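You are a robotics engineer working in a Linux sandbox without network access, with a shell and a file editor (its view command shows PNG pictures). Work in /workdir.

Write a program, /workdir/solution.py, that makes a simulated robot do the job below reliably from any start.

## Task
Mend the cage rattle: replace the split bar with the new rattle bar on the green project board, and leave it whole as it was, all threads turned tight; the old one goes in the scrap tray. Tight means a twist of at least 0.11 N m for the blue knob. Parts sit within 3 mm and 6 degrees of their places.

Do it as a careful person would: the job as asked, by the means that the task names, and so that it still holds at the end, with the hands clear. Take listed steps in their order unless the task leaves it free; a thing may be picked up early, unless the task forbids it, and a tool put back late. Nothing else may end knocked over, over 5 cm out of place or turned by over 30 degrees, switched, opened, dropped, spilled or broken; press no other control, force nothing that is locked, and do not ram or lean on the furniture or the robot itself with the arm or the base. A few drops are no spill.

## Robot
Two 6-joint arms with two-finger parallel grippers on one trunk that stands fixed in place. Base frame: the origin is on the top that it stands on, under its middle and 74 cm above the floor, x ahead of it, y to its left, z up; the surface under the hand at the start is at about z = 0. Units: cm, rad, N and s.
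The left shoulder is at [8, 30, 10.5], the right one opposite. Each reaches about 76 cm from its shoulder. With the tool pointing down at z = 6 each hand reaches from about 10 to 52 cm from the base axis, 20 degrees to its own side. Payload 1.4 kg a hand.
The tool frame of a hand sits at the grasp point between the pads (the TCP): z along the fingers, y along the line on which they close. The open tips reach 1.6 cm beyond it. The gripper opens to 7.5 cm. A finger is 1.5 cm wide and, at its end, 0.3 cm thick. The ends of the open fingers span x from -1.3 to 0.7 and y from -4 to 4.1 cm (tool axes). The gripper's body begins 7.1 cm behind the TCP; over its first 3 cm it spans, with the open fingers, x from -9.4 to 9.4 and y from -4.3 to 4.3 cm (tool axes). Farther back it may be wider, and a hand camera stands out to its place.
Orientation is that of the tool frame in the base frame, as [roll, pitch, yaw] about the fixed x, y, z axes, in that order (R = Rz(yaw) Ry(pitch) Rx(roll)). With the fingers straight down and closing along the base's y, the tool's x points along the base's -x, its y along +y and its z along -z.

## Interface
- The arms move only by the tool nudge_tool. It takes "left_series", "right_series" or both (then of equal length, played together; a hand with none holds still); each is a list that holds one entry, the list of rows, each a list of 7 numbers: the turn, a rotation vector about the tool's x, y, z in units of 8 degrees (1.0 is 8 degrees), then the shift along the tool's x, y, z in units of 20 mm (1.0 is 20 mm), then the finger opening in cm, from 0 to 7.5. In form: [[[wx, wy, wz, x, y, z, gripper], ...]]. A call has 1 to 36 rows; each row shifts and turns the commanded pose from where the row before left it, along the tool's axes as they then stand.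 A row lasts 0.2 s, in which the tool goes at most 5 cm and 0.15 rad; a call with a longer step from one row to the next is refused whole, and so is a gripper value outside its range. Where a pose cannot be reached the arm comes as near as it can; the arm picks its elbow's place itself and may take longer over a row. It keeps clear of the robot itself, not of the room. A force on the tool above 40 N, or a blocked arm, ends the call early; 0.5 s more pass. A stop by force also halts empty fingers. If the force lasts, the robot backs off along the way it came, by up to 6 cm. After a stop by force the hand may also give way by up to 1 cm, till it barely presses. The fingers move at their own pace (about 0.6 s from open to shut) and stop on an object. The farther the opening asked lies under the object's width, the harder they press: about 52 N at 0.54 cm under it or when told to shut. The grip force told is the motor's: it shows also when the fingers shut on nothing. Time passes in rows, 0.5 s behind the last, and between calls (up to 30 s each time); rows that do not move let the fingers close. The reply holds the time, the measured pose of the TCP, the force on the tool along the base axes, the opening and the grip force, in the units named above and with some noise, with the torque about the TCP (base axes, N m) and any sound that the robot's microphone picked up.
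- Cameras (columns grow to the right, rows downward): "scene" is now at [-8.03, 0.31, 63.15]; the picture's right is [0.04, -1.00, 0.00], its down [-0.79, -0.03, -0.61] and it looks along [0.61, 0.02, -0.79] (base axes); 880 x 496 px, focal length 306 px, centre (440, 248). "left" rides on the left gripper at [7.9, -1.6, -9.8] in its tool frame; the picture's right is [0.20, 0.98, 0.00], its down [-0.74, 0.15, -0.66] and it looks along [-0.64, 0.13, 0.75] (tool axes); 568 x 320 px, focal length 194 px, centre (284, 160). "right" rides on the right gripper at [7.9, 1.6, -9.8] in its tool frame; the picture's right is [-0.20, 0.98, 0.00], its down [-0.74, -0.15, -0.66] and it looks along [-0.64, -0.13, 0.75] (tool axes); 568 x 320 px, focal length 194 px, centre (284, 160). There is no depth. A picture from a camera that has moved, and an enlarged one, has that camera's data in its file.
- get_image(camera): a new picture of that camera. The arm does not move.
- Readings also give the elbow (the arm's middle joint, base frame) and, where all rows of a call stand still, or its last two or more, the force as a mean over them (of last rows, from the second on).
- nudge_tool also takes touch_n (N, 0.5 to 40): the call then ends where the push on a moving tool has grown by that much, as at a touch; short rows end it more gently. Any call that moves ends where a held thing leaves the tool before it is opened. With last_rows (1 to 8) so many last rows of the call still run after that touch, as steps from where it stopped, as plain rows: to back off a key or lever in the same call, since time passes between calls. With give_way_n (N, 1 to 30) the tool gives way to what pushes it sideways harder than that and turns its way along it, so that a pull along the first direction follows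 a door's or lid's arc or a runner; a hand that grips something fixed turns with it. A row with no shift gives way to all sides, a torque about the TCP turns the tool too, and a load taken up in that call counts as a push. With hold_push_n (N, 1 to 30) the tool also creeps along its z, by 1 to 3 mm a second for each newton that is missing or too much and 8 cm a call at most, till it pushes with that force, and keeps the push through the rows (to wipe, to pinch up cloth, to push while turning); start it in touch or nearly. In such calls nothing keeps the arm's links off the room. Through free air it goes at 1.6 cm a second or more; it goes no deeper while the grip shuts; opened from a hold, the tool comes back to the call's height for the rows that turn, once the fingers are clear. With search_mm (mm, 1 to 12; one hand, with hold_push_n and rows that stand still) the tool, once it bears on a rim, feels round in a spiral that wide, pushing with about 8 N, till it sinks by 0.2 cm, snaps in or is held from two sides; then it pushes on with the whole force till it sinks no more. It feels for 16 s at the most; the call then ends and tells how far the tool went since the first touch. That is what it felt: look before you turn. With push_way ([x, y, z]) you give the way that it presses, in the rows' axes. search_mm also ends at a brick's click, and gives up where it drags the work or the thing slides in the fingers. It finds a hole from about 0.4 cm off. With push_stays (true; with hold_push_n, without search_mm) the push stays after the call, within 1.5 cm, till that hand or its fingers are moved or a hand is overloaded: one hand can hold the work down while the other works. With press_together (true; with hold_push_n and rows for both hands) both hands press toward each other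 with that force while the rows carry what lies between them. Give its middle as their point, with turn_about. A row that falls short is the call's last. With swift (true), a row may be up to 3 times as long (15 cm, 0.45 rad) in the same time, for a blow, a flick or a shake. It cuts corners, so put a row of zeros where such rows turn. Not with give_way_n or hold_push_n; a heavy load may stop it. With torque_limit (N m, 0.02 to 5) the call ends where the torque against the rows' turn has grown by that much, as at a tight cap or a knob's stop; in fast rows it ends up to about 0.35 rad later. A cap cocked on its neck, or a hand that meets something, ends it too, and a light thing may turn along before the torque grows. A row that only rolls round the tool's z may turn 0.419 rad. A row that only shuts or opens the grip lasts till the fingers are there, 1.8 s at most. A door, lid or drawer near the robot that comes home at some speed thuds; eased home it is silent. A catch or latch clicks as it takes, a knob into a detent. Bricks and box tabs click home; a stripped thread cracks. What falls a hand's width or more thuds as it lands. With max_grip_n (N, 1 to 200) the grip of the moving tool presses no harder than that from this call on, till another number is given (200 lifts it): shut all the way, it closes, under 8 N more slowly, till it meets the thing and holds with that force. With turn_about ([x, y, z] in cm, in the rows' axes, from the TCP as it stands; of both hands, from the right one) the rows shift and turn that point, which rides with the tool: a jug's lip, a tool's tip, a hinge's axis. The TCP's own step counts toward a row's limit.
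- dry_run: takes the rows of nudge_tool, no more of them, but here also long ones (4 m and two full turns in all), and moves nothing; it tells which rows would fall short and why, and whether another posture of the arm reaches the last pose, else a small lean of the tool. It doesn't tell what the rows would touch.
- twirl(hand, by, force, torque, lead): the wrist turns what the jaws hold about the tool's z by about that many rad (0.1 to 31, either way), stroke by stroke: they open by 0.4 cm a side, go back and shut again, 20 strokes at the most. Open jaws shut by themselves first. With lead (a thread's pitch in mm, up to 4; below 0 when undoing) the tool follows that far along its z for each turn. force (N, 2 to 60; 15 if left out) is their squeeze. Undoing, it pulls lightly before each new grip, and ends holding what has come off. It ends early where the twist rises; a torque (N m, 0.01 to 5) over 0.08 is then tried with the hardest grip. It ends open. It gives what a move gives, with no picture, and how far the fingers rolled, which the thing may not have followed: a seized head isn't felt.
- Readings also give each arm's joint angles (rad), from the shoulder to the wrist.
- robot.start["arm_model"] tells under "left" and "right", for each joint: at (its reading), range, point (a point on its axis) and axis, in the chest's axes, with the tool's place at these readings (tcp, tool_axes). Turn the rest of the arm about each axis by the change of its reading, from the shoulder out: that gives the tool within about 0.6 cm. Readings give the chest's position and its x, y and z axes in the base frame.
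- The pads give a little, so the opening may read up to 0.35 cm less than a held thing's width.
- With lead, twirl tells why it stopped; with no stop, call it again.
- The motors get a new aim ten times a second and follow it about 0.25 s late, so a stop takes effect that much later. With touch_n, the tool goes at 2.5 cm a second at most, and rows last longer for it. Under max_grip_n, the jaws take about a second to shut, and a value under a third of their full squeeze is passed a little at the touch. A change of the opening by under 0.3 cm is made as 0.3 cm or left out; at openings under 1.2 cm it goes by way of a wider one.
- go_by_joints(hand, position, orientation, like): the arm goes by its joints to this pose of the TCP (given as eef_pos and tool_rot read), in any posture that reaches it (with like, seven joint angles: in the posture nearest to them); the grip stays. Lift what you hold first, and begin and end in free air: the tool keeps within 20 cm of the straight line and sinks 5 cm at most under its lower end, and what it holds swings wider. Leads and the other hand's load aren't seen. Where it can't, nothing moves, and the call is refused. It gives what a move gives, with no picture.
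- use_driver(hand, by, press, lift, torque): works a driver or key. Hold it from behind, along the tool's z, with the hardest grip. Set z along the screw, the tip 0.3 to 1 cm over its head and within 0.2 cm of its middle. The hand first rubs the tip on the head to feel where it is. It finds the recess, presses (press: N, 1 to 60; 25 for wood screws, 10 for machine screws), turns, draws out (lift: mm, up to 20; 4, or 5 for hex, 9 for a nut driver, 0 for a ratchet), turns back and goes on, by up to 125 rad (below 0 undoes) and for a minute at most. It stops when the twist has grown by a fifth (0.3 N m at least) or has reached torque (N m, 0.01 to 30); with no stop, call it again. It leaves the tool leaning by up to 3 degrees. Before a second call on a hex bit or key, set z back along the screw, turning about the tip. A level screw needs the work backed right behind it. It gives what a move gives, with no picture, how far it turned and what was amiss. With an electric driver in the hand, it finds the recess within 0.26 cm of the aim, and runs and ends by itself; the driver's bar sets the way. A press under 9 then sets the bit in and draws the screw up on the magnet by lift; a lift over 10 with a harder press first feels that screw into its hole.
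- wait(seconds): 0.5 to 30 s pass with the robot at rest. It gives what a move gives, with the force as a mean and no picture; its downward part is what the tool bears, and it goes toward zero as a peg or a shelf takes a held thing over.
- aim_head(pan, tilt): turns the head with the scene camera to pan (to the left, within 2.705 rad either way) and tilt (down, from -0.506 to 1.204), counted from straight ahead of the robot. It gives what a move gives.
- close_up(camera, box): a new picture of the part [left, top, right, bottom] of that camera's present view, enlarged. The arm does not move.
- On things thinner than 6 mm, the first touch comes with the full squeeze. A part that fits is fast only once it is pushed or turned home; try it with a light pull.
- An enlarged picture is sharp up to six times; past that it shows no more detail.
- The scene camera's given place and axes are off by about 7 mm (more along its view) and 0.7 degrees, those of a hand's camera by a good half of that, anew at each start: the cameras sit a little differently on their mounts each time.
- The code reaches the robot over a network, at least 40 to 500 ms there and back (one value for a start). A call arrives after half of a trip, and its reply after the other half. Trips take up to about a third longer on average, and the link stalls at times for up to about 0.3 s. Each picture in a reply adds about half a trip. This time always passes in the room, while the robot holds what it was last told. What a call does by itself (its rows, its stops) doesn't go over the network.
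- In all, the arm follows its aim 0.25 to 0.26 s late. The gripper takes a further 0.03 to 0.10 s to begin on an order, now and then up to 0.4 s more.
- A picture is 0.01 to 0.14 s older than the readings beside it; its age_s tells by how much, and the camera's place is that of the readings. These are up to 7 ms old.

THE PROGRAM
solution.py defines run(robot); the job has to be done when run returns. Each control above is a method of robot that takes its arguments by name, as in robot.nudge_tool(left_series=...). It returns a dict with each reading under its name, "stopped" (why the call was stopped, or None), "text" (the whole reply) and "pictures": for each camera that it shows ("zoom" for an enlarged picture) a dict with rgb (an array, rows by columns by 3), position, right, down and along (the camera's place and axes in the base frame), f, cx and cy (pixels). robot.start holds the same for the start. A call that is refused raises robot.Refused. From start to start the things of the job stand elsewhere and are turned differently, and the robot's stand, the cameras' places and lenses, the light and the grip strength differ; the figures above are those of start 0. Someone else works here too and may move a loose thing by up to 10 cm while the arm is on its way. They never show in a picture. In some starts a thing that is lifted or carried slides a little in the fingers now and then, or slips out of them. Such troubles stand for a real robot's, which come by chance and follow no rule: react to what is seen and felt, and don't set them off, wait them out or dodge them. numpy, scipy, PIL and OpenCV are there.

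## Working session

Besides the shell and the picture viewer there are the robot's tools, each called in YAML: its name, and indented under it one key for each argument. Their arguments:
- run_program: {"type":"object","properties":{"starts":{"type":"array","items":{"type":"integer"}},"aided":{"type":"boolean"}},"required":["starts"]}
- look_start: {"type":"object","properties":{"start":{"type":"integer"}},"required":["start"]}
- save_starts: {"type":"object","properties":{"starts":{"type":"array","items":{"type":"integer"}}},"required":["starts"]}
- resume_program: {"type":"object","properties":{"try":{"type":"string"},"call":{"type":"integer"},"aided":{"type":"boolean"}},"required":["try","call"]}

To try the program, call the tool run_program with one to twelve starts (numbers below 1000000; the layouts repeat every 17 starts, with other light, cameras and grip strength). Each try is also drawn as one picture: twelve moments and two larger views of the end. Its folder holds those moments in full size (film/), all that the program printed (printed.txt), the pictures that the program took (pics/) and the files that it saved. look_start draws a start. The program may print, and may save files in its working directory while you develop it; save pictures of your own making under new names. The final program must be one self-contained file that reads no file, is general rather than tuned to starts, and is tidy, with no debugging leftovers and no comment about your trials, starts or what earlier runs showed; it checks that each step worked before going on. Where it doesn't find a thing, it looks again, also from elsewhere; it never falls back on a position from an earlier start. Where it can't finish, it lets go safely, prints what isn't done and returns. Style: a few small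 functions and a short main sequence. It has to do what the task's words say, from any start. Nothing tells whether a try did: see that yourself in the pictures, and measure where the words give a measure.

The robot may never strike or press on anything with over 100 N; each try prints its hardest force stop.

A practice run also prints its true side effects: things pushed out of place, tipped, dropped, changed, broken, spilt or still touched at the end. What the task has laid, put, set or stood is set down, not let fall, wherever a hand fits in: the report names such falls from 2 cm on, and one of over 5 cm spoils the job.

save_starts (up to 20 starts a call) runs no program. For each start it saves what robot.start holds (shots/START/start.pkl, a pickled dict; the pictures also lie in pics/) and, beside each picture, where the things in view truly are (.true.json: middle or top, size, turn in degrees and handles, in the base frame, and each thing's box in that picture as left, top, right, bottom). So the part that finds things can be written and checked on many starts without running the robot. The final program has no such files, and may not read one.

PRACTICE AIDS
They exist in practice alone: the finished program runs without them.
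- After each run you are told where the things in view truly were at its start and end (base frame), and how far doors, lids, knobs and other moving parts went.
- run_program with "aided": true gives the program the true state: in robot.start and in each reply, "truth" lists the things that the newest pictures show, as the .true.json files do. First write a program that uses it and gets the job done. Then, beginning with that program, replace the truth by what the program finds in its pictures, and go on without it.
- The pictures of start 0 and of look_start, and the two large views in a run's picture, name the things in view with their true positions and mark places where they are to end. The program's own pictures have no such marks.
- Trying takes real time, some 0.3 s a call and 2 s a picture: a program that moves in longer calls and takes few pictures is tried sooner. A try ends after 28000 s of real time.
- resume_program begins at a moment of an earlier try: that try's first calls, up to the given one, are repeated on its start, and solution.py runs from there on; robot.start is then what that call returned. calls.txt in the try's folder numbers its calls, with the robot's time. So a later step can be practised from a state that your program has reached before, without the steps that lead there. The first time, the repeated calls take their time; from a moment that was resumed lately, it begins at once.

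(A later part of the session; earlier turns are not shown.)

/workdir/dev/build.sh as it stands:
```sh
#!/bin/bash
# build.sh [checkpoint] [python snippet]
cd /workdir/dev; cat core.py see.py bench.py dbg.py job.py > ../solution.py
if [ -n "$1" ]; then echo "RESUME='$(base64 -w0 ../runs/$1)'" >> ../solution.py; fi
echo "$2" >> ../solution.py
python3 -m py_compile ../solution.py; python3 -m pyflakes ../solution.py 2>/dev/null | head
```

```bash
cd /workdir; cat dev/bench.py
```

```text
# ---------------------------------------------------------------- the bench: what stands where, and ways round it

ON_BOARD, FALLEN = (1, 1, 0, 0, 0, 0.15), (0.3, 0.3, 0.15, 0.05, 0.05, 0.05)
# How a part may come to rest: its shape, its tilts and the steps in which its turn is sought.
RESTING = {"knob": (KNOB, (0, np.pi / 2, np.pi), 0.26), "top": (TOP, (0, 0.2, 0.45, np.pi), 0.5),
           **dict.fromkeys(("new bar", "split bar"), (BAR, (0, 0.35, 0.65, 0.9, 1.15, 1.37, np.pi / 2), 0.13))}
TRAY_POSES = [TRAY.posed((0, 0, 0), turn(yaw * UP)) for yaw in np.arange(0, np.pi, 0.15)]


@functools.lru_cache(maxsize=64)
def hand_points(opening):
    """Points on the gripper's skin, in tool axes: the edges and outer faces of the fingers, and the body."""
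    rim = np.array([(0.65, -7), (0.65, 1.6), (-0.5, 1.6), (-2, 0), (-4, -2), (-6.5, -3.9), (-9.4, -5.2)])
    face = [(x, z) for x in np.arange(-9, 0.1, 1.0) for z in np.arange(-6.5, np.interp(x, *rim[:1:-1].T), 1.0)]
    rim = np.vstack([np.linspace(a, b, int(np.linalg.norm(b - a) / 0.5) + 2) for a, b in zip(rim, rim[1:])])
    fingers = [(x, side * (opening / 2 + outer * np.interp(z, [-4.3, -1, 1.6], [2.0, 0.7, 0.3])), z)
               for side in (-1, 1) for outer, points in ((0, rim), (1, rim), (1, face)) for x, z in points]
    body = [(x, y, z) for x in np.linspace(-9.4, 10, 21) for y in np.linspace(-4.3, 4.3, 10) for z in (-7.1, -9, -11)
            if z > -8 or abs(x) > 9 or abs(y) > 4]
    return np.array(fingers + body)


def clearance(points, cylinders):
    x, y, radius, bottom, top = np.array(cylinders).T[..., None]
    beside = np.hypot(points[:, 0] - x, points[:, 1] - y) - radius
    return float(np.maximum(beside, np.maximum(points[:, 2] - top, bottom - points[:, 2])).min())


def pinching(point, depth, yaw, lean):
    """The pose that has this point between the pads, depth cm beyond the TCP."""
    axes = pointing_down(yaw, lean)
    return point - depth * axes[:, 2], axes


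class Bench:
    """The robot and all it knows of the things before it."""

    def __init__(self, robot):
        self.robot, readings = robot, dict(robot.start)
        self.left, self.right = Arm(robot, "left", readings), Arm(robot, "right", readings)
        self.left.other, self.right.other = self.right, self.left
        self.board = self.head = None
        self.foot, self.loose, self.lost, self.gap, self.hemmed_in = FOOT, {}, [], None, None
        self.mounted = {k: SEATED_BAR.posed(socket) for k, socket in enumerate(SOCKETS)}
        self.mounted.update(top=TOP.posed(TOP_SEAT * UP), knob=KNOB.posed(KNOB_SEAT * UP))

    def rattle(self, *without):
        """The foot and what is mounted on it, as one thing."""
        parts = [(colour, thing.point(corners)) for key, thing in self.mounted.items() if key not in without
                 for colour, corners in thing.parts]
        return Thing("rattle", self.foot.parts + parts, self.foot.place, self.foot.axes)

    def thing(self, key):
        if key == "rattle":
            return self.rattle()
        if key in self.loose:
            return self.loose[key]
        return self.mounted[key].posed(self.foot.point(self.mounted[key].place), self.foot.axes @ self.mounted[key].axes)

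    def note(self, key, thing):
        """Takes down where a thing was seen."""
        if key == "rattle":
            self.foot = self.foot.posed(thing.place, thing.axes)
        elif key in self.mounted:
            self.mounted[key] = thing.posed((thing.place - self.foot.place) @ self.foot.axes, self.foot.axes.T @ thing.axes)
        else:
            self.loose[key] = thing
        return thing

    def forget(self, key):
        """Gives a thing and strikes it off the list of what stands on the bench."""
        thing = self.thing(key)
        del (self.loose if key in self.loose else self.mounted)[key]
        return thing

    def others(self, key=None):
        inside = key in self.loose and "tray" in self.loose and self.in_tray(self.loose[key].middle)
        return ([thing for name, thing in self.loose.items() if name != key and not (inside and name == "tray")]
                + [self.rattle(key)] * (key != "rattle"))

    def obstacles(self, arm, key=None):
        hand = arm.other.tcp + hand_points(arm.other.width)[::5] @ arm.other.axes.T
        return ([cylinder for thing in self.others(key) for cylinder in thing.cylinders]
                + [[x, y, 1.0, z - 1, z + 1] for x, y, z in hand])

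    def choose(self, arm, options, opening, key=None):
        """Of options, each a cost and poses, the poses that keep best clear of things and of the joints' ends."""
        skin, cylinders, best = hand_points(opening), self.obstacles(arm, key), (-np.inf, None)
        rooms = [min(clearance(tcp + skin @ axes.T, cylinders) for tcp, axes in poses) for _, poses in options]
        merits = [min(room, 1.0, 0.2 * room + 0.6) - cost for room, (cost, _) in zip(rooms, options)]
        for index in np.argsort(merits)[::-1]:
            if merits[index] > best[0] and rooms[index] > 0.1:
                slack = min(arm.slack(*pose) for pose in options[index][1])
                merit = merits[index] - 6 * max(0.0, 0.14 - slack)
                if slack > 0.02 and merit > best[0]:
                    best = merit, options[index][1]
                    note = (round(rooms[index], 2), round(slack, 2), round(options[index][0], 2))  # dbg
        if best[1] is None:
            self.hemmed_in = key
            raise Trouble(f"the {arm.hand} hand has no clear way to the {key or 'rattle'}")
        LOG('choose', arm.hand, key, note, [(p, round(np.degrees(bearing(a[:, 1])) - 90), round(np.arccos(-a[2, 2]), 2)) for p, a in best[1]])
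        return best[1]

    def travel(self, arm, tcp, axes, margin=1.1):
        """Up, across and down to a pose, no higher than it takes to keep the hand and its load clear."""
        skin = hand_points(max(arm.opening, arm.width))
        skin = skin if arm.grip is None else np.vstack([skin, arm.grip.corners[::3]])
        cylinders = self.obstacles(arm) + [[0, 0, 200, -9, 0]]
        way = [arm.toward(tcp, axes, share) for share in np.linspace(0, 1, 25)]
        sweep = np.vstack([at(point, 0) + skin @ facing.T for point, facing in way])
        heights = np.arange(min(tcp[2], arm.tcp[2]), 24, 0.7)
        height = next((z for z in heights if clearance(sweep + z * UP, cylinders) > margin), 24)
        stride = 24 if np.linalg.norm(turn_of(axes @ arm.axes.T)) < 1 else 4
        LOG('travel', arm.hand, arm.tcp, tcp, round(height, 1))
        arm.go([arm.eased(at(point, max(height, point[2])), facing) for point, facing in way[::stride]] + [(tcp, axes)])

    def rest(self, *arms):
        """Takes the hands aside, out of the scene camera's view of the board."""
        for arm in arms:
            side = np.sign(arm.base[1])
            if np.linalg.norm(arm.tcp - arm.base - [27, side * 2, 15]) > 1.5:
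                self.travel(arm, arm.base + [27, side * 2, 15], pointing_down(0.3 * side, 0.1))

    def scene(self, point, half_width):
        """An enlarged picture of the scene camera that spans half_width cm to each side of the point."""
        box = self.head.box(point, half_width * self.head.scale(point))
        return View(self.robot.close_up(camera="scene", box=box)["pictures"]["zoom"]).posed(self.head.eye, self.head.axes)

    def find_board(self):
        for pan, tilt in ((0, 0.95), (0.4, 0.95), (-0.4, 0.95), (0, 0.7), (0, 1.2)):
            self.robot.aim_head(pan=pan, tilt=tilt)
            self.head = View(self.robot.get_image(camera="scene")["pictures"]["scene"])
            board = Board.seen_in(self.head)
            true = board and board.register(self.scene(board.centre, 36), board.centre, wide=True)
            if true:
                error = at(self.head.ground(self.head.posed(true.eye, true.axes).pixels(board.centre), BOARD_Z) - board.centre, 0)
                self.board = Board(board.centre + error, bearing(board.axes[:, 0]))
                self.head = self.head.posed(true.eye + error, true.axes)
                return
        raise Trouble("the green board is not to be seen")

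    def floor(self, places, key):
        """The places, each at the height where that thing would lie there: on table, board, tray or the rattle's top."""
        places = np.c_[places[:, :2], BOARD_Z * self.board.holds(places)]
        if key in RESTING:
            places[self.in_tray(places), 2] = self.loose["tray"].place[2] + TRAY_FLOOR
        if key == "knob" and "top" in self.mounted:
            on_top = np.linalg.norm((places - self.foot.place)[:, :2], axis=1) < 3.7
            places[on_top, 2] = self.thing("top").place[2] + FOOT_TOP
        return places

    def in_tray(self, points):
        tray = self.loose["tray"]
        return (np.abs((points - tray.place) @ tray.axes)[..., :2] < TRAY_HALF).all(-1)

    def overview(self, half_width=38):
        """The whole board in the scene camera, whose pose is tied to the grid anew."""
        view = self.scene(self.board.centre, half_width)
        view = self.board.register(view, self.board.centre) or view
        self.head = self.head.posed(view.eye, view.axes)
        return view

    def sought(self, key, poses, others):
        """Guesses for a thing in one of these poses, anywhere on or round the board; for the rattle, one at each turn."""
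        places = self.floor(patch(self.board.centre, BOARD_HALF + 9, 0.6 if key == "tray" else 0.3), key)
        thing = search(poses, [self.overview()], places, others)[0]
        if key != "rattle":
            return [thing]
        half = np.pi / 5 if self.gap is None or {self.gap, "split bar"} & set(self.mounted) else np.pi
        return [thing.posed(thing.place, turn(yaw * UP) @ thing.axes) for yaw in np.arange(-half, half, np.pi / 15)]

    def find(self, key, poses=None):
        """Looks for a thing with the scene camera: where it was, unless poses to seek are given, then all over."""
        others = [other for other in self.others(key) if other.name != "tray"]
        for attempt in range(poses is not None, 3):
            if attempt and not poses and key in RESTING:
                return self.examine(key)
            if attempt == 2:
                self.rest(self.left, self.right)
            poses = poses or attempt and (TRAY_POSES if key == "tray" else [self.rattle().posed((0, 0, 0))])
            guesses = self.sought(key, poses, others) if attempt else [self.thing(key)]
            views = [self.scene(guesses[0].middle, 17)]
            thing, share = max((fit(guess, views, ON_BOARD, others) for guess in guesses), key=lambda pair: pair[1])
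            LOG('find', key, attempt, thing.place, 'yaw %.1f' % np.degrees(thing.yaw), thing.axes[:, 2], round(share, 2))
            if share > 0.55:
                return self.note(key, thing.named(key))
        raise Trouble(f"the {key} is not to be seen")

    def watch(self, arm, point, yaws):
        """Puts the hand where its camera looks at the point along one of these headings."""
        options = [(abs(slant) + 0.1 * abs(wrap(yaw - arm.facing(point))) + 0.02 * back,
                    [(at(point, 13) - back * heading(yaw + slant), pointing_down(yaw + slant, 0.7))])
                   for yaw in yaws for slant in np.arange(-0.9, 0.91, 0.15) for back in (15, 19)]
        if arm.grip is None:
            arm.opening = 7.5
        self.travel(arm, *self.choose(arm, options, arm.opening)[0])

    def all_round(self, point, half_width):
        """Enlarged views of a point from the scene camera and, as far as they get there, from the hands on both sides."""
        views = [self.scene(point, half_width)]
        for arm in (self.left, self.right):
            with contextlib.suppress(Trouble):
                self.watch(arm, point, [-1.5 * np.sign(arm.base[1])])
                views += [arm.close_up(view, point, half_width * view.scale(point)) for view in self.look(arm)]
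        self.rest(self.left, self.right)
        return views

    def homes(self, key):
        """The poses of a part that has dropped back on the post or into a hole."""
        if key in ("knob", "top"):
            thing, heights = (KNOB, [KNOB_SEAT + 0.6]) if key == "knob" else (TOP, [TOP_SEAT, TOP_SEAT + 1.1])
            return [thing.posed(self.foot.point(height * UP)) for height in heights]
        socket = [] if self.gap is None else [SEATED_BAR.posed(self.foot.point(SOCKETS[self.gap]))]
        return socket + [SPARE_BAR.posed(self.loose["block"].place)]

    def examine(self, key):
        """Looks for a part on and round the board, then behind the rattle, then all over the table; tells how it lies."""
        model, tilts, step = RESTING[key]
        others = [other for other in self.others(key) if other.name != "tray"]
        rough = resting(model, (0, np.pi / 2) if model is BAR else (0,), 0.17)
        self.rest(self.left, self.right)
        for half in ((20, 29), None, (27, 45)):
            views = [self.overview(1.3 * half[1])] if half else self.all_round(self.foot.place + 3 * UP, 17)
            places = patch(self.board.centre, half, 0.3) if half else patch(self.foot.place, 11, 0.3)
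            guess = search(rough, views, self.floor(places, key), others)[0]
            if half and fit(guess, [self.scene(guess.middle, 11)], ON_BOARD, others)[1] < 0.35:
                continue
            views = self.all_round(guess.middle, 11) if half else views
            guesses = search(resting(model, tilts, step), views, self.floor(patch(guess.middle, 2.7, 0.3), key), others)
            guesses = self.homes(key) + guesses[:30 if model is KNOB else 8]
            fits = [fit(guess, views, FALLEN, others) for guess in guesses]
            merits = [share - 0.03 * (thing.tilt > 0.3) - 0.08 * abs(thing.middle[2] - guess.middle[2])
                      + sum(bore_seen(thing, view) for view in views if model is KNOB)
                      for guess, (thing, share) in zip(guesses, fits)]
            thing, share = fits[np.argmax(merits)]
            for i in np.argsort(merits)[::-1][:3 if model is KNOB else 1]: LOG('examine', key, half, len(views), fits[i][0].middle, fits[i][0].axes[:, 2], round(fits[i][1], 2), round(merits[i], 2))
            DUMP(key, views, others, guess.middle, self)  # dbg
            if share > 0.45:
                return self.note(key, thing.posed(thing.place, np.eye(3) if thing.tilt < 0.1 else thing.axes).named(key))
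        raise Trouble(f"the {key} is not to be seen")

    def look(self, *arms):
        """What these hands' cameras see, tied to the board's grid; enlarged where the rattle is far from a watching hand."""
        views = []
        for arm in arms:
            view, middle = arm.locate(self.board), self.foot.place + 5 * UP
            if view is not None and arm is not arms[0] and view.scale(middle) < 11:
                view = arm.close_up(view, middle, 13 * view.scale(middle))
            views += [view] * (view is not None)
        return views

    def refresh(self, key, views, freedom=ON_BOARD, least=0.35):
        """Fits a thing to the views near where it was; False if they do not show it there."""
        loads = [arm.load for arm in (self.left, self.right) if arm.grip is not None]
        before = self.thing(key)
        thing, share = fit(before, views, freedom, self.others(key) + loads) if views else (None, 0.0)
        if views: LOG('  refresh', key, thing.place, 'd', thing.place - before.place, 'yaw %.1f tilt %.1f share %.2f' % (np.degrees(bearing(thing.axes[:, 0])), np.degrees(thing.tilt), share))
        if share > least:
            self.note(key, thing)
        return share > least

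    def approach(self, arm, key, plan):
        """Goes to the first pose that plan picks and sees that the thing is still there; gives the poses anew."""
        whole = "rattle" if key in self.mounted else key
        for _ in range(4):
            place, poses = self.thing(whole).place, plan()
            self.travel(arm, *poses[0])
            if self.refresh(whole, self.look(arm)) and flat(self.thing(whole).place - place) < 1:
                return [(tcp + self.thing(whole).place - place, axes) for tcp, axes in poses]
            self.rest(arm)
            self.find(whole)
        raise Trouble(f"the {arm.hand} hand does not see the {whole}")
```

```bash
cd /workdir/runs; ls | tail -12; d=$(ls -d 055*38*); ls $d; sed -n '385,412p' $d/calls.txt | cut -c1-220
```

```text
053_start21
054_start21
055_start24
055_start26
055_start28
055_start29
055_start30
055_start31
055_start32
055_start34
055_start37
055_start38
calls.txt
ck_finish.pkl
ck_fit_new_bar.pkl
ck_put_knob_back.pkl
ck_put_top_back.pkl
ck_scrap_split_bar.pkl
ck_survey.pkl
ck_take_knob_off.pkl
ck_take_top_off.pkl
ck_trouble0.pkl
film
film.png
log.txt
pics
printed.txt
solution.py
385 663.1 s nudge_tool
386 665.2 s nudge_tool
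387 665.5 s get_image
388 670.3 s nudge_tool
389 670.6 s get_image
390 672.6 s nudge_tool
391 672.9 s get_image
392 674.8 s nudge_tool
393 675.0 s get_image
394 676.7 s nudge_tool
395 678.5 s nudge_tool
396 679.9 s nudge_tool
397 681.3 s nudge_tool
398 686.2 s nudge_tool
399 686.5 s get_image
400 687.0 s get_image
401 688.8 s nudge_tool
402 690.2 s nudge_tool
403 691.6 s nudge_tool
404 691.9 s get_image
405 692.9 s get_image
406 694.7 s nudge_tool
407 696.1 s nudge_tool
408 697.5 s nudge_tool
409 698.9 s nudge_tool
410 700.3 s nudge_tool
411 701.7 s nudge_tool
412 703.1 s nudge_tool
```

```bash
cd /workdir/runs; d=055_start38; awk '/CHECKPOINT put_top_back/{f=1} f' $d/log.txt | grep -v register | head -40 | cut -c1-260
```

```text
CHECKPOINT put_top_back 387
choose left knob (0.6, 0.2, -0.84) [(array([34.95, -2.52, 11.96]), -109, np.float64(0.3)), (array([34.81, -2.51, 11.96]), -79, np.float64(0.3)), (array([34.68, -2.58, 11.96]), -49, np.float64(0.3)), (array([34.6 , -2.7 , 11.96]), -19, np.float64(0.3)), (array(
choose left knob (4.91, 0.66, np.float64(0.0)) [(array([24.44, 15.24,  6.26]), -39, np.float64(0.3)), (array([24.44, 15.24,  2.76]), -39, np.float64(0.3))]
travel left [34.78 -2.53 13.82] [24.44 15.24  6.26] 13.3
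l t 670.3 p [24.3  15.37  6.12] yaw -39 z [ 0.23 -0.18] F [-1.2 -0.1  2. ] M [0.05 0.06 0.05] w 4.3 0.0    oF [-0.7, 0.4, 22.0]
  refresh knob [24.66 15.06  0.8 ] d [-0. -0.  0.] yaw 68.6 tilt 0.0 share 0.98
l t 672.6 p [24.38 15.32  4.  ] yaw -39 z [ 0.23 -0.19] F [-1.1 -0.3  2.2] M [0.05 0.01 0.05] w 4.3 0.1    oF [-0.8, -0.6, 22.6]
  refresh knob [24.67 15.05  0.8 ] d [ 0.01 -0.01  0.  ] yaw 68.6 tilt 0.0 share 0.95
      nudge [ 0.05 -0.09  0.03]
l t 674.8 p [24.52 15.25  2.6 ] yaw -38 z [ 0.23 -0.18] F [0.1 0.  2.1] M [-0.01  0.08 -0.04] w 4.3 0.1    oF [-1.1, 0.5, 22.3]
  refresh knob [24.65 15.05  0.8 ] d [-0.01  0.    0.  ] yaw 68.6 tilt 0.0 share 0.94
      nudge [-0.13 -0.07  0.18]
l t 676.7 p [24.47 15.23  2.73] yaw -38 z [ 0.23 -0.18] F [-1.1  2.1 -1.9] M [ 0.   -0.02 -0.07] w 4.3 0.0    oF [-0.6, -0.4, 21.7]
      nudge [-0.04 -0.    0.03]
l t 678.5 p [24.46 15.28  2.74] yaw -38 z [ 0.23 -0.18] F [-1.8  2.7 -0.7] M [-0.03 -0.01 -0.07] w 2.52 34.7 {'max_grip_n': 40}   oF [-0.3, -0.2, 22.1]
      slide [0. 0. 1.]
l t 679.9 p [24.47 15.26  3.16] yaw -38 z [ 0.23 -0.18] F [ 0.2  0.2 -1.8] M [-0.04 -0.01 -0.02] w 2.52 34.9    oF [-0.3, 0.4, 22.6]
      slide [-0.01  0.02  0.58]
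l t 681.3 p [24.48 15.3   3.66] yaw -38 z [ 0.23 -0.18] F [-0.6 -0.3 -2.2] M [ 0.    0.01 -0.01] w 2.52 35.0    oF [-0.7, 0.1, 22.7]
      slide [-0.02 -0.02  0.08]
travel left [24.48 15.3   3.66] [34.59 -2.84 13.96] 14.2
l t 686.2 p [34.8  -3.13 14.13] yaw 11 z [0.3  0.05] F [-1.9  3.9 -3.1] M [-0.03  0.03 -0.06] w 2.52 35.0    oF [-1.2, 0.4, 22.7]
  refresh rattle [34.88 -2.79  0.8 ] d [0.02 0.   0.  ] yaw 1.3 tilt 0.0 share 0.75
  load knob [35.23 -2.86 12.16] d [-0.16  0.09  0.2 ] axis [-2.81 -0.4 ] share 0.61
l t 688.8 p [34.64 -2.8  13.6 ] yaw 12 z [0.25 0.06] F [-3.1  4.3 -2.2] M [-0.01 -0.09  0.02] w 2.52 34.9    oF [-0.7, 0.4, 23.2]
      slide [ 0.17 -0.08 -0.5 ]
l t 690.2 p [34.85 -2.93 13.37] yaw 12 z [0.25 0.06] F [-1.   1.5  0.7] M [0.03 0.02 0.05] w 2.52 35.1    oF [-1.0, -0.2, 22.7]
      slide [-0.03  0.05 -0.27]
l t 691.6 p [34.75 -2.8  12.66] yaw 11 z [0.24 0.07] F [ 3.1 -4.4  2.8] M [ 0.05 -0.01  0.04] w 2.52 34.9    oF [-0.7, 0.3, 22.5]
      slide [ 0.07 -0.09  0.44]
  refresh rattle [34.87 -2.78  0.8 ] d [-0.01  0.01  0.  ] yaw 1.8 tilt 0.0 share 0.76
  load knob [34.81 -2.8  10.7 ] d [ 0.17 -0.01 -0.14] axis [ 0.16 -1.5 ] share 0.82
      slide [0.06 0.02 0.25]
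l t 694.7 p [34.72 -2.9  12.68] yaw 11 z [0.25 0.07] F [-2.5  2.  -2.9] M [-0.01 -0.04  0.01] w 2.52 34.4    oF [1.2, 0.1, 4.0]
      slide [-0.09  0.02  0.16]
l t 696.1 p [34.74 -2.88 13.  ] yaw 11 z [0.25 0.07] F [-3.9  5.2 -4.2] M [-0.03 -0.03  0.03] w 2.52 35.3    oF [2.0, 1.4, 4.7]
      slide [-0.11  0.   -0.16]
      nudge [-0.11  0.    0.  ]
l t 697.5 p [34.63 -2.91 13.05] yaw 11 z [0.25 0.07] F [ 3.7 -4.4  1.6] M [ 0.   -0.05  0.  ] w 2.52 34.9    oF [2.0, 0.9, 5.0]
      nudge [ 0.01  0.03 -0.05]
```

```bash
cd /workdir; dev/build.sh 055_start38/ck_put_top_back.pkl '
def PATCH(b):
    plain=Counting.__getattr__
    def ga(s,k):
        g=plain(s,k)
        def h(**kw):
            r=g(**kw)
            if 400<=s.n<=410: LOG("FULL",s.n,k,{a:(np.round(v,3).tolist() if "series" in a else v) for a,v in kw.items()},"\n",r["text"])
            if s.n>410: raise SystemExit
            return r
        return h
    Counting.__getattr__=ga
'
```

```text
(no output)
```

resume_program:
  try: "055_start38"
  call: 387
  aided: true

```text
start 38: the program ran to its end; ended at 701 s after 24 calls; force stops 0; side effects: rattle foot is still touched; rattle knob is still touched; picture: runs/056_start38/film.png
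truly, at the start (base frame, cm): rattle bar middle [31.3, -1.4, 4.8], turned 90.0 degrees; rattle bar middle [31.3, -4.6, 4.8], turned 90.0 degrees; rattle bar middle [33.5, 10.0, 4.4], turned 90.0 degrees; rattle top middle [33.5, -3.0, 8.7], turned 90.0 degrees; blue knob middle [33.5, -3.0, 11.1], turned 90.0 degrees; rattle scrap top [33.5, -17.5, 1.2], turned 90.0 degrees; scrap tray middle [33.5, -17.5, 1.9], turned 90.0 degrees; pink t-shirt middle [18.9, 45.7, 3.2], its own corners (two of the hem, then the upper outer ends) [[29.1, 48.4, 0.2], [20.2, 49.9, 0.1], [11.6, 52.9, 0.3], [22.7, 36.4, 0.1]], the middle of its top edge [9.3, 42.3, 0.9], 23% lying open; rattle foot middle [33.5, -3.0, 5.7], turned 90.0 degrees; green project board middle [33.5, -3.0, 1.2], turned 90.0 degrees
truly, at the end (base frame, cm): red rattle ring middle [33.7, -3.1, 2.9], turned 91.0 degrees; yellow rattle ring middle [33.7, -3.1, 4.4], turned 91.0 degrees; rattle bar middle [34.5, -0.5, 4.7], turned 89.0 degrees; rattle bar middle [31.6, -1.5, 4.7], turned 92.0 degrees; rattle bar middle [31.6, -4.7, 4.7], turned 91.0 degrees; rattle bar middle [34.7, -5.6, 4.7], turned 90.0 degrees; rattle top middle [33.8, -3.1, 8.6], turned 92.0 degrees; blue knob middle [33.8, -3.0, 11.6], turned 79.0 degrees; split bar middle [33.2, -17.6, 1.6], turned 114.0 degrees; rattle scrap top [33.6, -17.5, 1.1], turned 90.0 degrees; rattle foot middle [33.8, -3.0, 5.6], turned 91.0 degrees; green project board middle [33.7, -3.0, 1.2], turned 90.0 degrees; scrap tray middle [33.6, -17.5, 1.8], turned 90.0 degrees
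```

```bash
cd /workdir; awk '/^FULL 403/{f=1} /^FULL 408/{f=0} f' runs/056_start38/log.txt | grep -v -e '^chest' -e '^head' -e elbow | cut -c1-420
```

```text
FULL 403 nudge_tool {'left_series': [[[-0.0, 0.0, -0.0, 0.0, 0.0, 0.0, 0.0], [-0.01, 0.001, 0.014, 0.046, 0.011, 0.116, 0.0], [0.0, 0.0, 0.0, 0.0, 0.0, 0.0, 0.0]]]} 
 t: 691.0
left_eef_pos: [33.14, -3.91, 14.02]
left_tool_rot: [-3.098, 0.328, -2.932]
left_contact_force: [2.6, -3.3, 1.5]
left_moment: [0.02, 0.05, 0.0]
left_grip_width: 2.52
left_finger_force: 34.9
left_joint angles: [0.915, 0.571, 0.0, 1.011, 1.372, 1.845, 1.089]
right_eef_pos: [31.91, -6.99, 1.54]
right_tool_rot: [2.365, 0.015, 2.567]
right_contact_force: [-0.8, 0.8, 21.9]
right_moment: [0.24, -0.26, 0.03]
right_grip_width: 0.0
right_finger_force: 45.8
right_joint angles: [0.443, 0.033, 0.0, 2.559, -0.154, 1.203, 1.145]
left joints allow a turn about the tool's z of: [3.316, -0.873]
l t 691.0 p [34.63 -2.89 13.36] yaw 12 z [0.3  0.06] F [ 2.6 -3.3  1.5] M [0.02 0.05 0.  ] w 2.52 34.9    oF [-0.8, 0.8, 21.9]
      slide [-0.01  0.   -0.18]
FULL 404 nudge_tool {'left_series': [[[-0.0, -0.0, 0.0, 0.0, 0.0, 0.0, 0.0], [0.005, 0.001, 0.014, 0.034, 0.006, 0.083, 0.0], [0.0, 0.0, 0.0, 0.0, 0.0, 0.0, 0.0]]]} 
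 t: 692.4
left_eef_pos: [33.03, -3.97, 13.81]
left_tool_rot: [-3.091, 0.332, -2.932]
left_contact_force: [3.7, -4.8, 1.4]
left_moment: [-0.02, 0.08, -0.02]
left_grip_width: 2.52
left_finger_force: 34.7
left_joint angles: [0.916, 0.56, 0.0, 1.038, 1.349, 1.847, 1.089]
right_eef_pos: [31.91, -6.99, 1.54]
right_tool_rot: [2.365, 0.015, 2.567]
right_contact_force: [-0.6, -0.2, 22.6]
right_moment: [0.25, -0.22, 0.04]
right_grip_width: 0.0
right_finger_force: 45.4
right_joint angles: [0.443, 0.033, 0.0, 2.559, -0.154, 1.203, 1.147]
left joints allow a turn about the tool's z of: [3.316, -0.873]
l t 692.4 p [34.52 -2.95 13.15] yaw 12 z [0.3  0.06] F [ 3.7 -4.8  1.4] M [-0.02  0.08 -0.02] w 2.52 34.7    oF [-0.6, -0.2, 22.6]
      slide [0.09 0.07 0.03]
FULL 405 get_image {'camera': 'left'} 
 taken
  register [ 0.05  0.03 -0.12] [0.11 0.11 0.05] 1385 0.95
FULL 406 get_image {'camera': 'right'} 
 taken
  register [-0.01  0.   -0.  ] [-0.   -0.01 -0.  ] 1480 0.98
  refresh rattle [34.88 -2.79  0.8 ] d [0. 0. 0.] yaw 1.4 tilt 0.0 share 0.77
  load knob [34.79 -2.85 11.25] d [-0.05 -0.02  0.05] axis [-1.39  0.22] share 0.81
      slide [ 0.09  0.06 -0.3 ]
FULL 407 nudge_tool {'left_series': [[[0.105, -0.055, -0.034, -0.086, -0.126, -0.061, 0.0], [-0.0, -0.0, 0.0, 0.002, 0.02, 0.105, 0.0], [0.0, 0.0, 0.0, 0.0, 0.0, 0.0, 0.0]]]} 
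 t: 694.9
left_eef_pos: [33.34, -4.2, 13.84]
left_tool_rot: [-3.075, 0.339, -2.925]
left_contact_force: [2.7, -4.1, 2.1]
left_moment: [0.01, 0.04, -0.01]
left_grip_width: 2.52
left_finger_force: 35.0
left_joint angles: [0.915, 0.56, 0.0, 1.038, 1.333, 1.847, 1.089]
right_eef_pos: [31.92, -7.0, 1.54]
right_tool_rot: [2.365, 0.015, 2.567]
right_contact_force: [-0.8, 0.1, 21.8]
right_moment: [0.22, -0.25, 0.01]
right_grip_width: 0.0
right_finger_force: 45.4
right_joint angles: [0.443, 0.033, 0.0, 2.559, -0.154, 1.203, 1.147]
left joints allow a turn about the tool's z of: [3.316, -0.873]
l t 694.9 p [34.88 -3.15 13.06] yaw 12 z [0.31 0.05] F [ 2.7 -4.1  2.1] M [ 0.01  0.04 -0.01] w 2.52 35.0    oF [-0.8, 0.1, 21.8]
      slide [-0.24  0.31 -0.33]
```

```bash
cd /workdir; cat > dev/loss.py <<'EOF'
import re,sys,glob
for f in sorted(glob.glob('runs/0[45]*/log.txt')):
    prev=None;pl=None
    for l in open(f):
        if l.startswith('r t'): prev=None; continue
        m=re.match(r'l t ([\d.]+).*oF \[(.*), (.*), (.*)\]',l)
        if not m: continue
        z=float(m.group(4))
        if prev is not None and prev>15 and z<12: print(f.split('/')[1],'\n   ',pl[:200].strip(),'\n   ',l[:230].strip())
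        prev=z;pl=l
EOF
python3 dev/loss.py | grep -v -i 'torque_limit' | cut -c1-220 | grep -B2 '^ *l t' | head -70; python3 dev/loss.py | grep -c start
```

```text
041_start0 
    l t 713.6 p [26.36  2.85 12.24] yaw 7 z [0.27 0.03] F [-1.7  1.2 -0.4] M [-0.14 -0.01  0.03] w 2.53 35.8 {'max_grip_n': 40}   oF [-0.3, 0.3, 25.0] 
041_start0 
    l t 886.6 p [26.48  2.69 11.96] yaw 7 z [0.31 0.01] F [ 0.4  0.5 -0.5] M [-0.08  0.03  0.03] w 2.67 36.1 {'max_grip_n': 40}   oF [0.3, 0.0, 23.6] 
041_start1 
    l t 769.3 p [33.55 -3.37 12.67] yaw 10 z [0.27 0.07] F [-2.9  4.2 -0.2] M [-0.1  -0.02 -0.04] w 2.66 38.8 {'max_grip_n': 40}   oF [-1.0, -0.4, 22.3] 
041_start1 
    l t 852.8 p [33.47 -3.45 12.45] yaw 10 z [0.3  0.05] F [ 1.3 -0.7  0.2] M [-0.05  0.05 -0.06] w 2.52 38.7 {'max_grip_n': 40}   oF [-0.4, 1.6, 21.7] 
041_start1 
    l t 926.9 p [33.48 -3.39 12.18] yaw 9 z [0.29 0.05] F [-1.5  2.5  0.1] M [-0.09  0.   -0.03] w 2.69 38.0 {'max_grip_n': 40}   oF [-1.9, 0.5, 23.8] 
041_start1 
    l t 1049.6 p [33.52 -3.34 12.18] yaw 9 z [0.28 0.05] F [ 3.1 -5.   1.9] M [ 0.05 -0.01  0.04] w 2.52 36.9 {'max_grip_n': 40}   oF [-0.3, 0.4, 22.3] 
041_start1 
    l t 1106.0 p [33.54 -3.5  12.23] yaw 10 z [0.29 0.05] F [ 2.9 -4.1  1. ] M [0.01 0.01 0.  ] w 2.52 38.3 {'max_grip_n': 40}   oF [-0.2, 2.9, 21.1] 
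041_start1 
    l t 1163.2 p [33.63 -3.48 11.91] yaw 10 z [0.29 0.05] F [ 3.6 -5.2  2.5] M [0.08 0.06 0.01] w 2.52 38.6 {'max_grip_n': 40}   oF [-1.6, 2.1, 22.3] 
041_start1 
    l t 1281.0 p [33.56 -3.45 12.08] yaw 9 z [0.29 0.05] F [-4.2  4.8  0. ] M [-0.07 -0.04  0.04] w 2.69 38.9 {'max_grip_n': 40}   oF [-0.8, -0.2, 23.5] 
041_start1 
    l t 1367.1 p [33.68 -3.51 12.2 ] yaw 10 z [0.29 0.05] F [-3.4  5.3  0.6] M [-0.15 -0.06 -0.01] w 2.52 38.0 {'max_grip_n': 40}   oF [-0.9, 0.3, 20.7] 
041_start14 
    l t 657.4 p [38.5   1.83 12.19] yaw 20 z [0.27 0.1 ] F [-2.9  4.7 -0.4] M [-0.01 -0.01 -0.05] w 2.52 35.1 {'max_grip_n': 40}   oF [0.6, -0.8, 23.7] 
041_start14 
    l t 742.8 p [38.59  1.83 11.96] yaw 20 z [0.27 0.1 ] F [-4.8  4.9 -2.6] M [-0.09 -0.04 -0.04] w 2.55 35.0 {'max_grip_n': 40}   oF [-1.5, -0.1, 20.5] 
041_start14 
    l t 821.5 p [38.55  1.84 12.1 ] yaw 19 z [0.27 0.11] F [ 1.7 -0.7  2.7] M [-0.12  0.06  0.03] w 2.52 36.0 {'max_grip_n': 40}   oF [1.1, 0.9, 20.7] 
042_start2 
    l t 549.6 p [28.85 10.91  4.97] yaw -14 z [ 0.28 -0.06] F [ 0.4  0.  -2.4] M [-0.02 -0.07  0.04] w 3.04 31.4    oF [2.0, 1.7, 19.3] 
    l t 552.5 p [30.34  9.34 15.6 ] yaw -18 z [ 0.29 -0.09] F [-1.2 -0.2 -0.6] M [-0.03  0.03  0.01] w 0.0 27.0  stopped in row 7 (left hand): the held thing left the tool; the commanded pose is now the measured one ['st
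042_start3 
    l t 791.8 p [27.95  2.07 12.04] yaw 8 z [0.28 0.04] F [-2.1  1.8  0.4] M [-0.17 -0.14 -0.02] w 2.52 35.9 {'max_grip_n': 40}   oF [-0.3, -0.3, 22.4] 
042_start5 
    l t 320.3 p [39.06  1.99 13.68] yaw 20 z [0.26 0.1 ] F [-3.   3.8 -2.6] M [-0.01 -0.02 -0.03] w 2.49 36.0    oF [-1.4, -0.4, 19.5] 
    l t 325.5 p [29.09 20.03  4.8 ] yaw -23 z [ 0.27 -0.11] F [-0.1 -0.1  0.8] M [-0.01  0.04 -0.03] w 0.0 26.7  stopped in row 16 (left hand): the held thing left the tool; the commanded pose is now the measured one ['s
042_start6 
    l t 854.0 p [33.16 -2.63 11.96] yaw 10 z [0.28 0.05] F [ 3.6 -4.2  5.2] M [-0.04  0.03  0.03] w 2.52 38.3 {'max_grip_n': 40}   oF [0.3, 0.1, 20.1] 
042_start7 
    l t 350.3 p [37.33  1.98 13.26] yaw 19 z [0.22 0.07] F [-3.4  3.9 -2.8] M [ 0.02 -0.05  0.05] w 2.54 32.1    oF [0.1, 0.1, 24.5] 
    l t 353.7 p [32.07 12.34 13.91] yaw -5 z [ 0.25 -0.02] F [ 0.6 -0.1 -1.5] M [ 0.01 -0.03 -0.01] w 0.0 15.9  stopped in row 8 (left hand): the held thing left the tool; the commanded pose is now the measured one ['sto
047_start25 
    l t 461.8 p [36.37 -4.76 13.41] yaw 2 z [0.27 0.  ] F [-0.7  0.1 -1.8] M [-0.05  0.    0.01] w 2.52 31.4    oF [-0.9, -0.5, 22.5] 
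    l t 467.0 p [25.55 13.88  9.32] yaw -39 z [ 0.22 -0.16] F [-0.8 -0.2  1.1] M [ 0.02 -0.03  0.01] w 0.0 0.0  stopped in row 14 (left hand): the held thing left the tool; the commanded pose is now the measured one ['he
047_start27 
    l t 640.3 p [25.15 14.14  3.79] yaw -40 z [ 0.23 -0.2 ] F [ 0.7 -0.1 -1.7] M [-0.03 -0.02  0.02] w 2.52 36.1    oF [-3.6, 0.2, 22.0] 
    l t 644.0 p [30.46  4.63 14.4 ] yaw -12 z [ 0.3  -0.07] F [-0.4 -1.1  0.6] M [ 0.   -0.01  0.02] w 0.0 19.7  stopped in row 11 (left hand): the held thing left the tool; the commanded pose is now the measured one ['h
053_start21 
    l t 706.5 p [32.31 -0.01 12.78] yaw -49 z [ 0.2  -0.24] F [-0.2  0.2 -0.4] M [-0.03 -0.06 -0.05] w 2.52 35.4    oF [0.6, 0.0, 21.8] 
    l t 710.4 p [27.24 -0.96  4.21] yaw -49 z [ 0.56 -0.67] F [1.1 0.9 7.3] M [ 0.97  0.95 -0.18] w 2.52 35.0  stopped in row 15 (left hand): the force on the tool passed its limit at 58 N (the readings are from after th
055_start24 
    l t 320.6 p [37.5   1.85 13.45] yaw 19 z [0.26 0.11] F [-5.3  3.5 -2.6] M [-0.03 -0.02  0.  ] w 2.68 37.9    oF [-2.5, 0.5, 23.7] 
    l t 328.0 p [27.05 20.06 11.4 ] yaw -25 z [ 0.25 -0.11] F [ 0.4 -0.5 -0.4] M [-0.01  0.01 -0.04] w 0.0 0.1  stopped in row 13 (left hand): the held thing left the tool; the commanded pose is now the measured one ['he
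055_start24 
    l t 580.4 p [29.46 10.38  4.96] yaw -13 z [ 0.43 -0.1 ] F [-0.3  0.4 -2.2] M [ 0.06 -0.07 -0.05] w 3.04 25.2    oF [0.8, 2.2, 23.7] 
    l t 583.6 p [29.55 10.24 14.15] yaw -13 z [ 0.43 -0.11] F [-0.1  0.  -0.2] M [-0.01 -0.04  0.02] w 0.0 0.0  stopped in row 6 (left hand): the held thing left the tool; the commanded pose is now the measured one ['sto
055_start31 
    l t 401.9 p [39.28  0.08 13.18] yaw 19 z [0.25 0.05] F [-0.6  0.4 -0.1] M [ 0.03 -0.05  0.02] w 2.69 34.9    oF [0.0, 0.5, 24.7] 
    l t 409.6 p [27.8  18.72  4.37] yaw -27 z [ 0.19 -0.1 ] F [-1.1 -0.6  6.5] M [ 0.03  0.02 -0.04] w 0.0 43.9  stopped in row 16 (left hand): the held thing left the tool; the commanded pose is now the measured one ['s
055_start37 
    l t 355.5 p [20.91 12.72  4.45] yaw -49 z [ 0.19 -0.2 ] F [-0.3 -0.2  1.3] M [0.08 0.   0.06] w 2.71 0.1    oF [-0.2, 0.4, 24.8] 
    l t 356.8 p [21.13 12.64  4.63] yaw -49 z [ 0.21 -0.21] F [-1.6  0.5  2.7] M [-0.01 -0.06  0.03] w 0.0 7.5  stopped in row 1 (left hand): the held thing left the tool; the commanded pose is now the measured one ['sto
055_start38 
    l t 691.6 p [34.75 -2.8  12.66] yaw 11 z [0.24 0.07] F [ 3.1 -4.4  2.8] M [ 0.05 -0.01  0.04] w 2.52 34.9    oF [-0.7, 0.3, 22.5] 
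    l t 694.7 p [34.72 -2.9  12.68] yaw 11 z [0.25 0.07] F [-2.5  2.  -2.9] M [-0.01 -0.04  0.01] w 2.52 34.4    oF [1.2, 0.1, 4.0]
26
```

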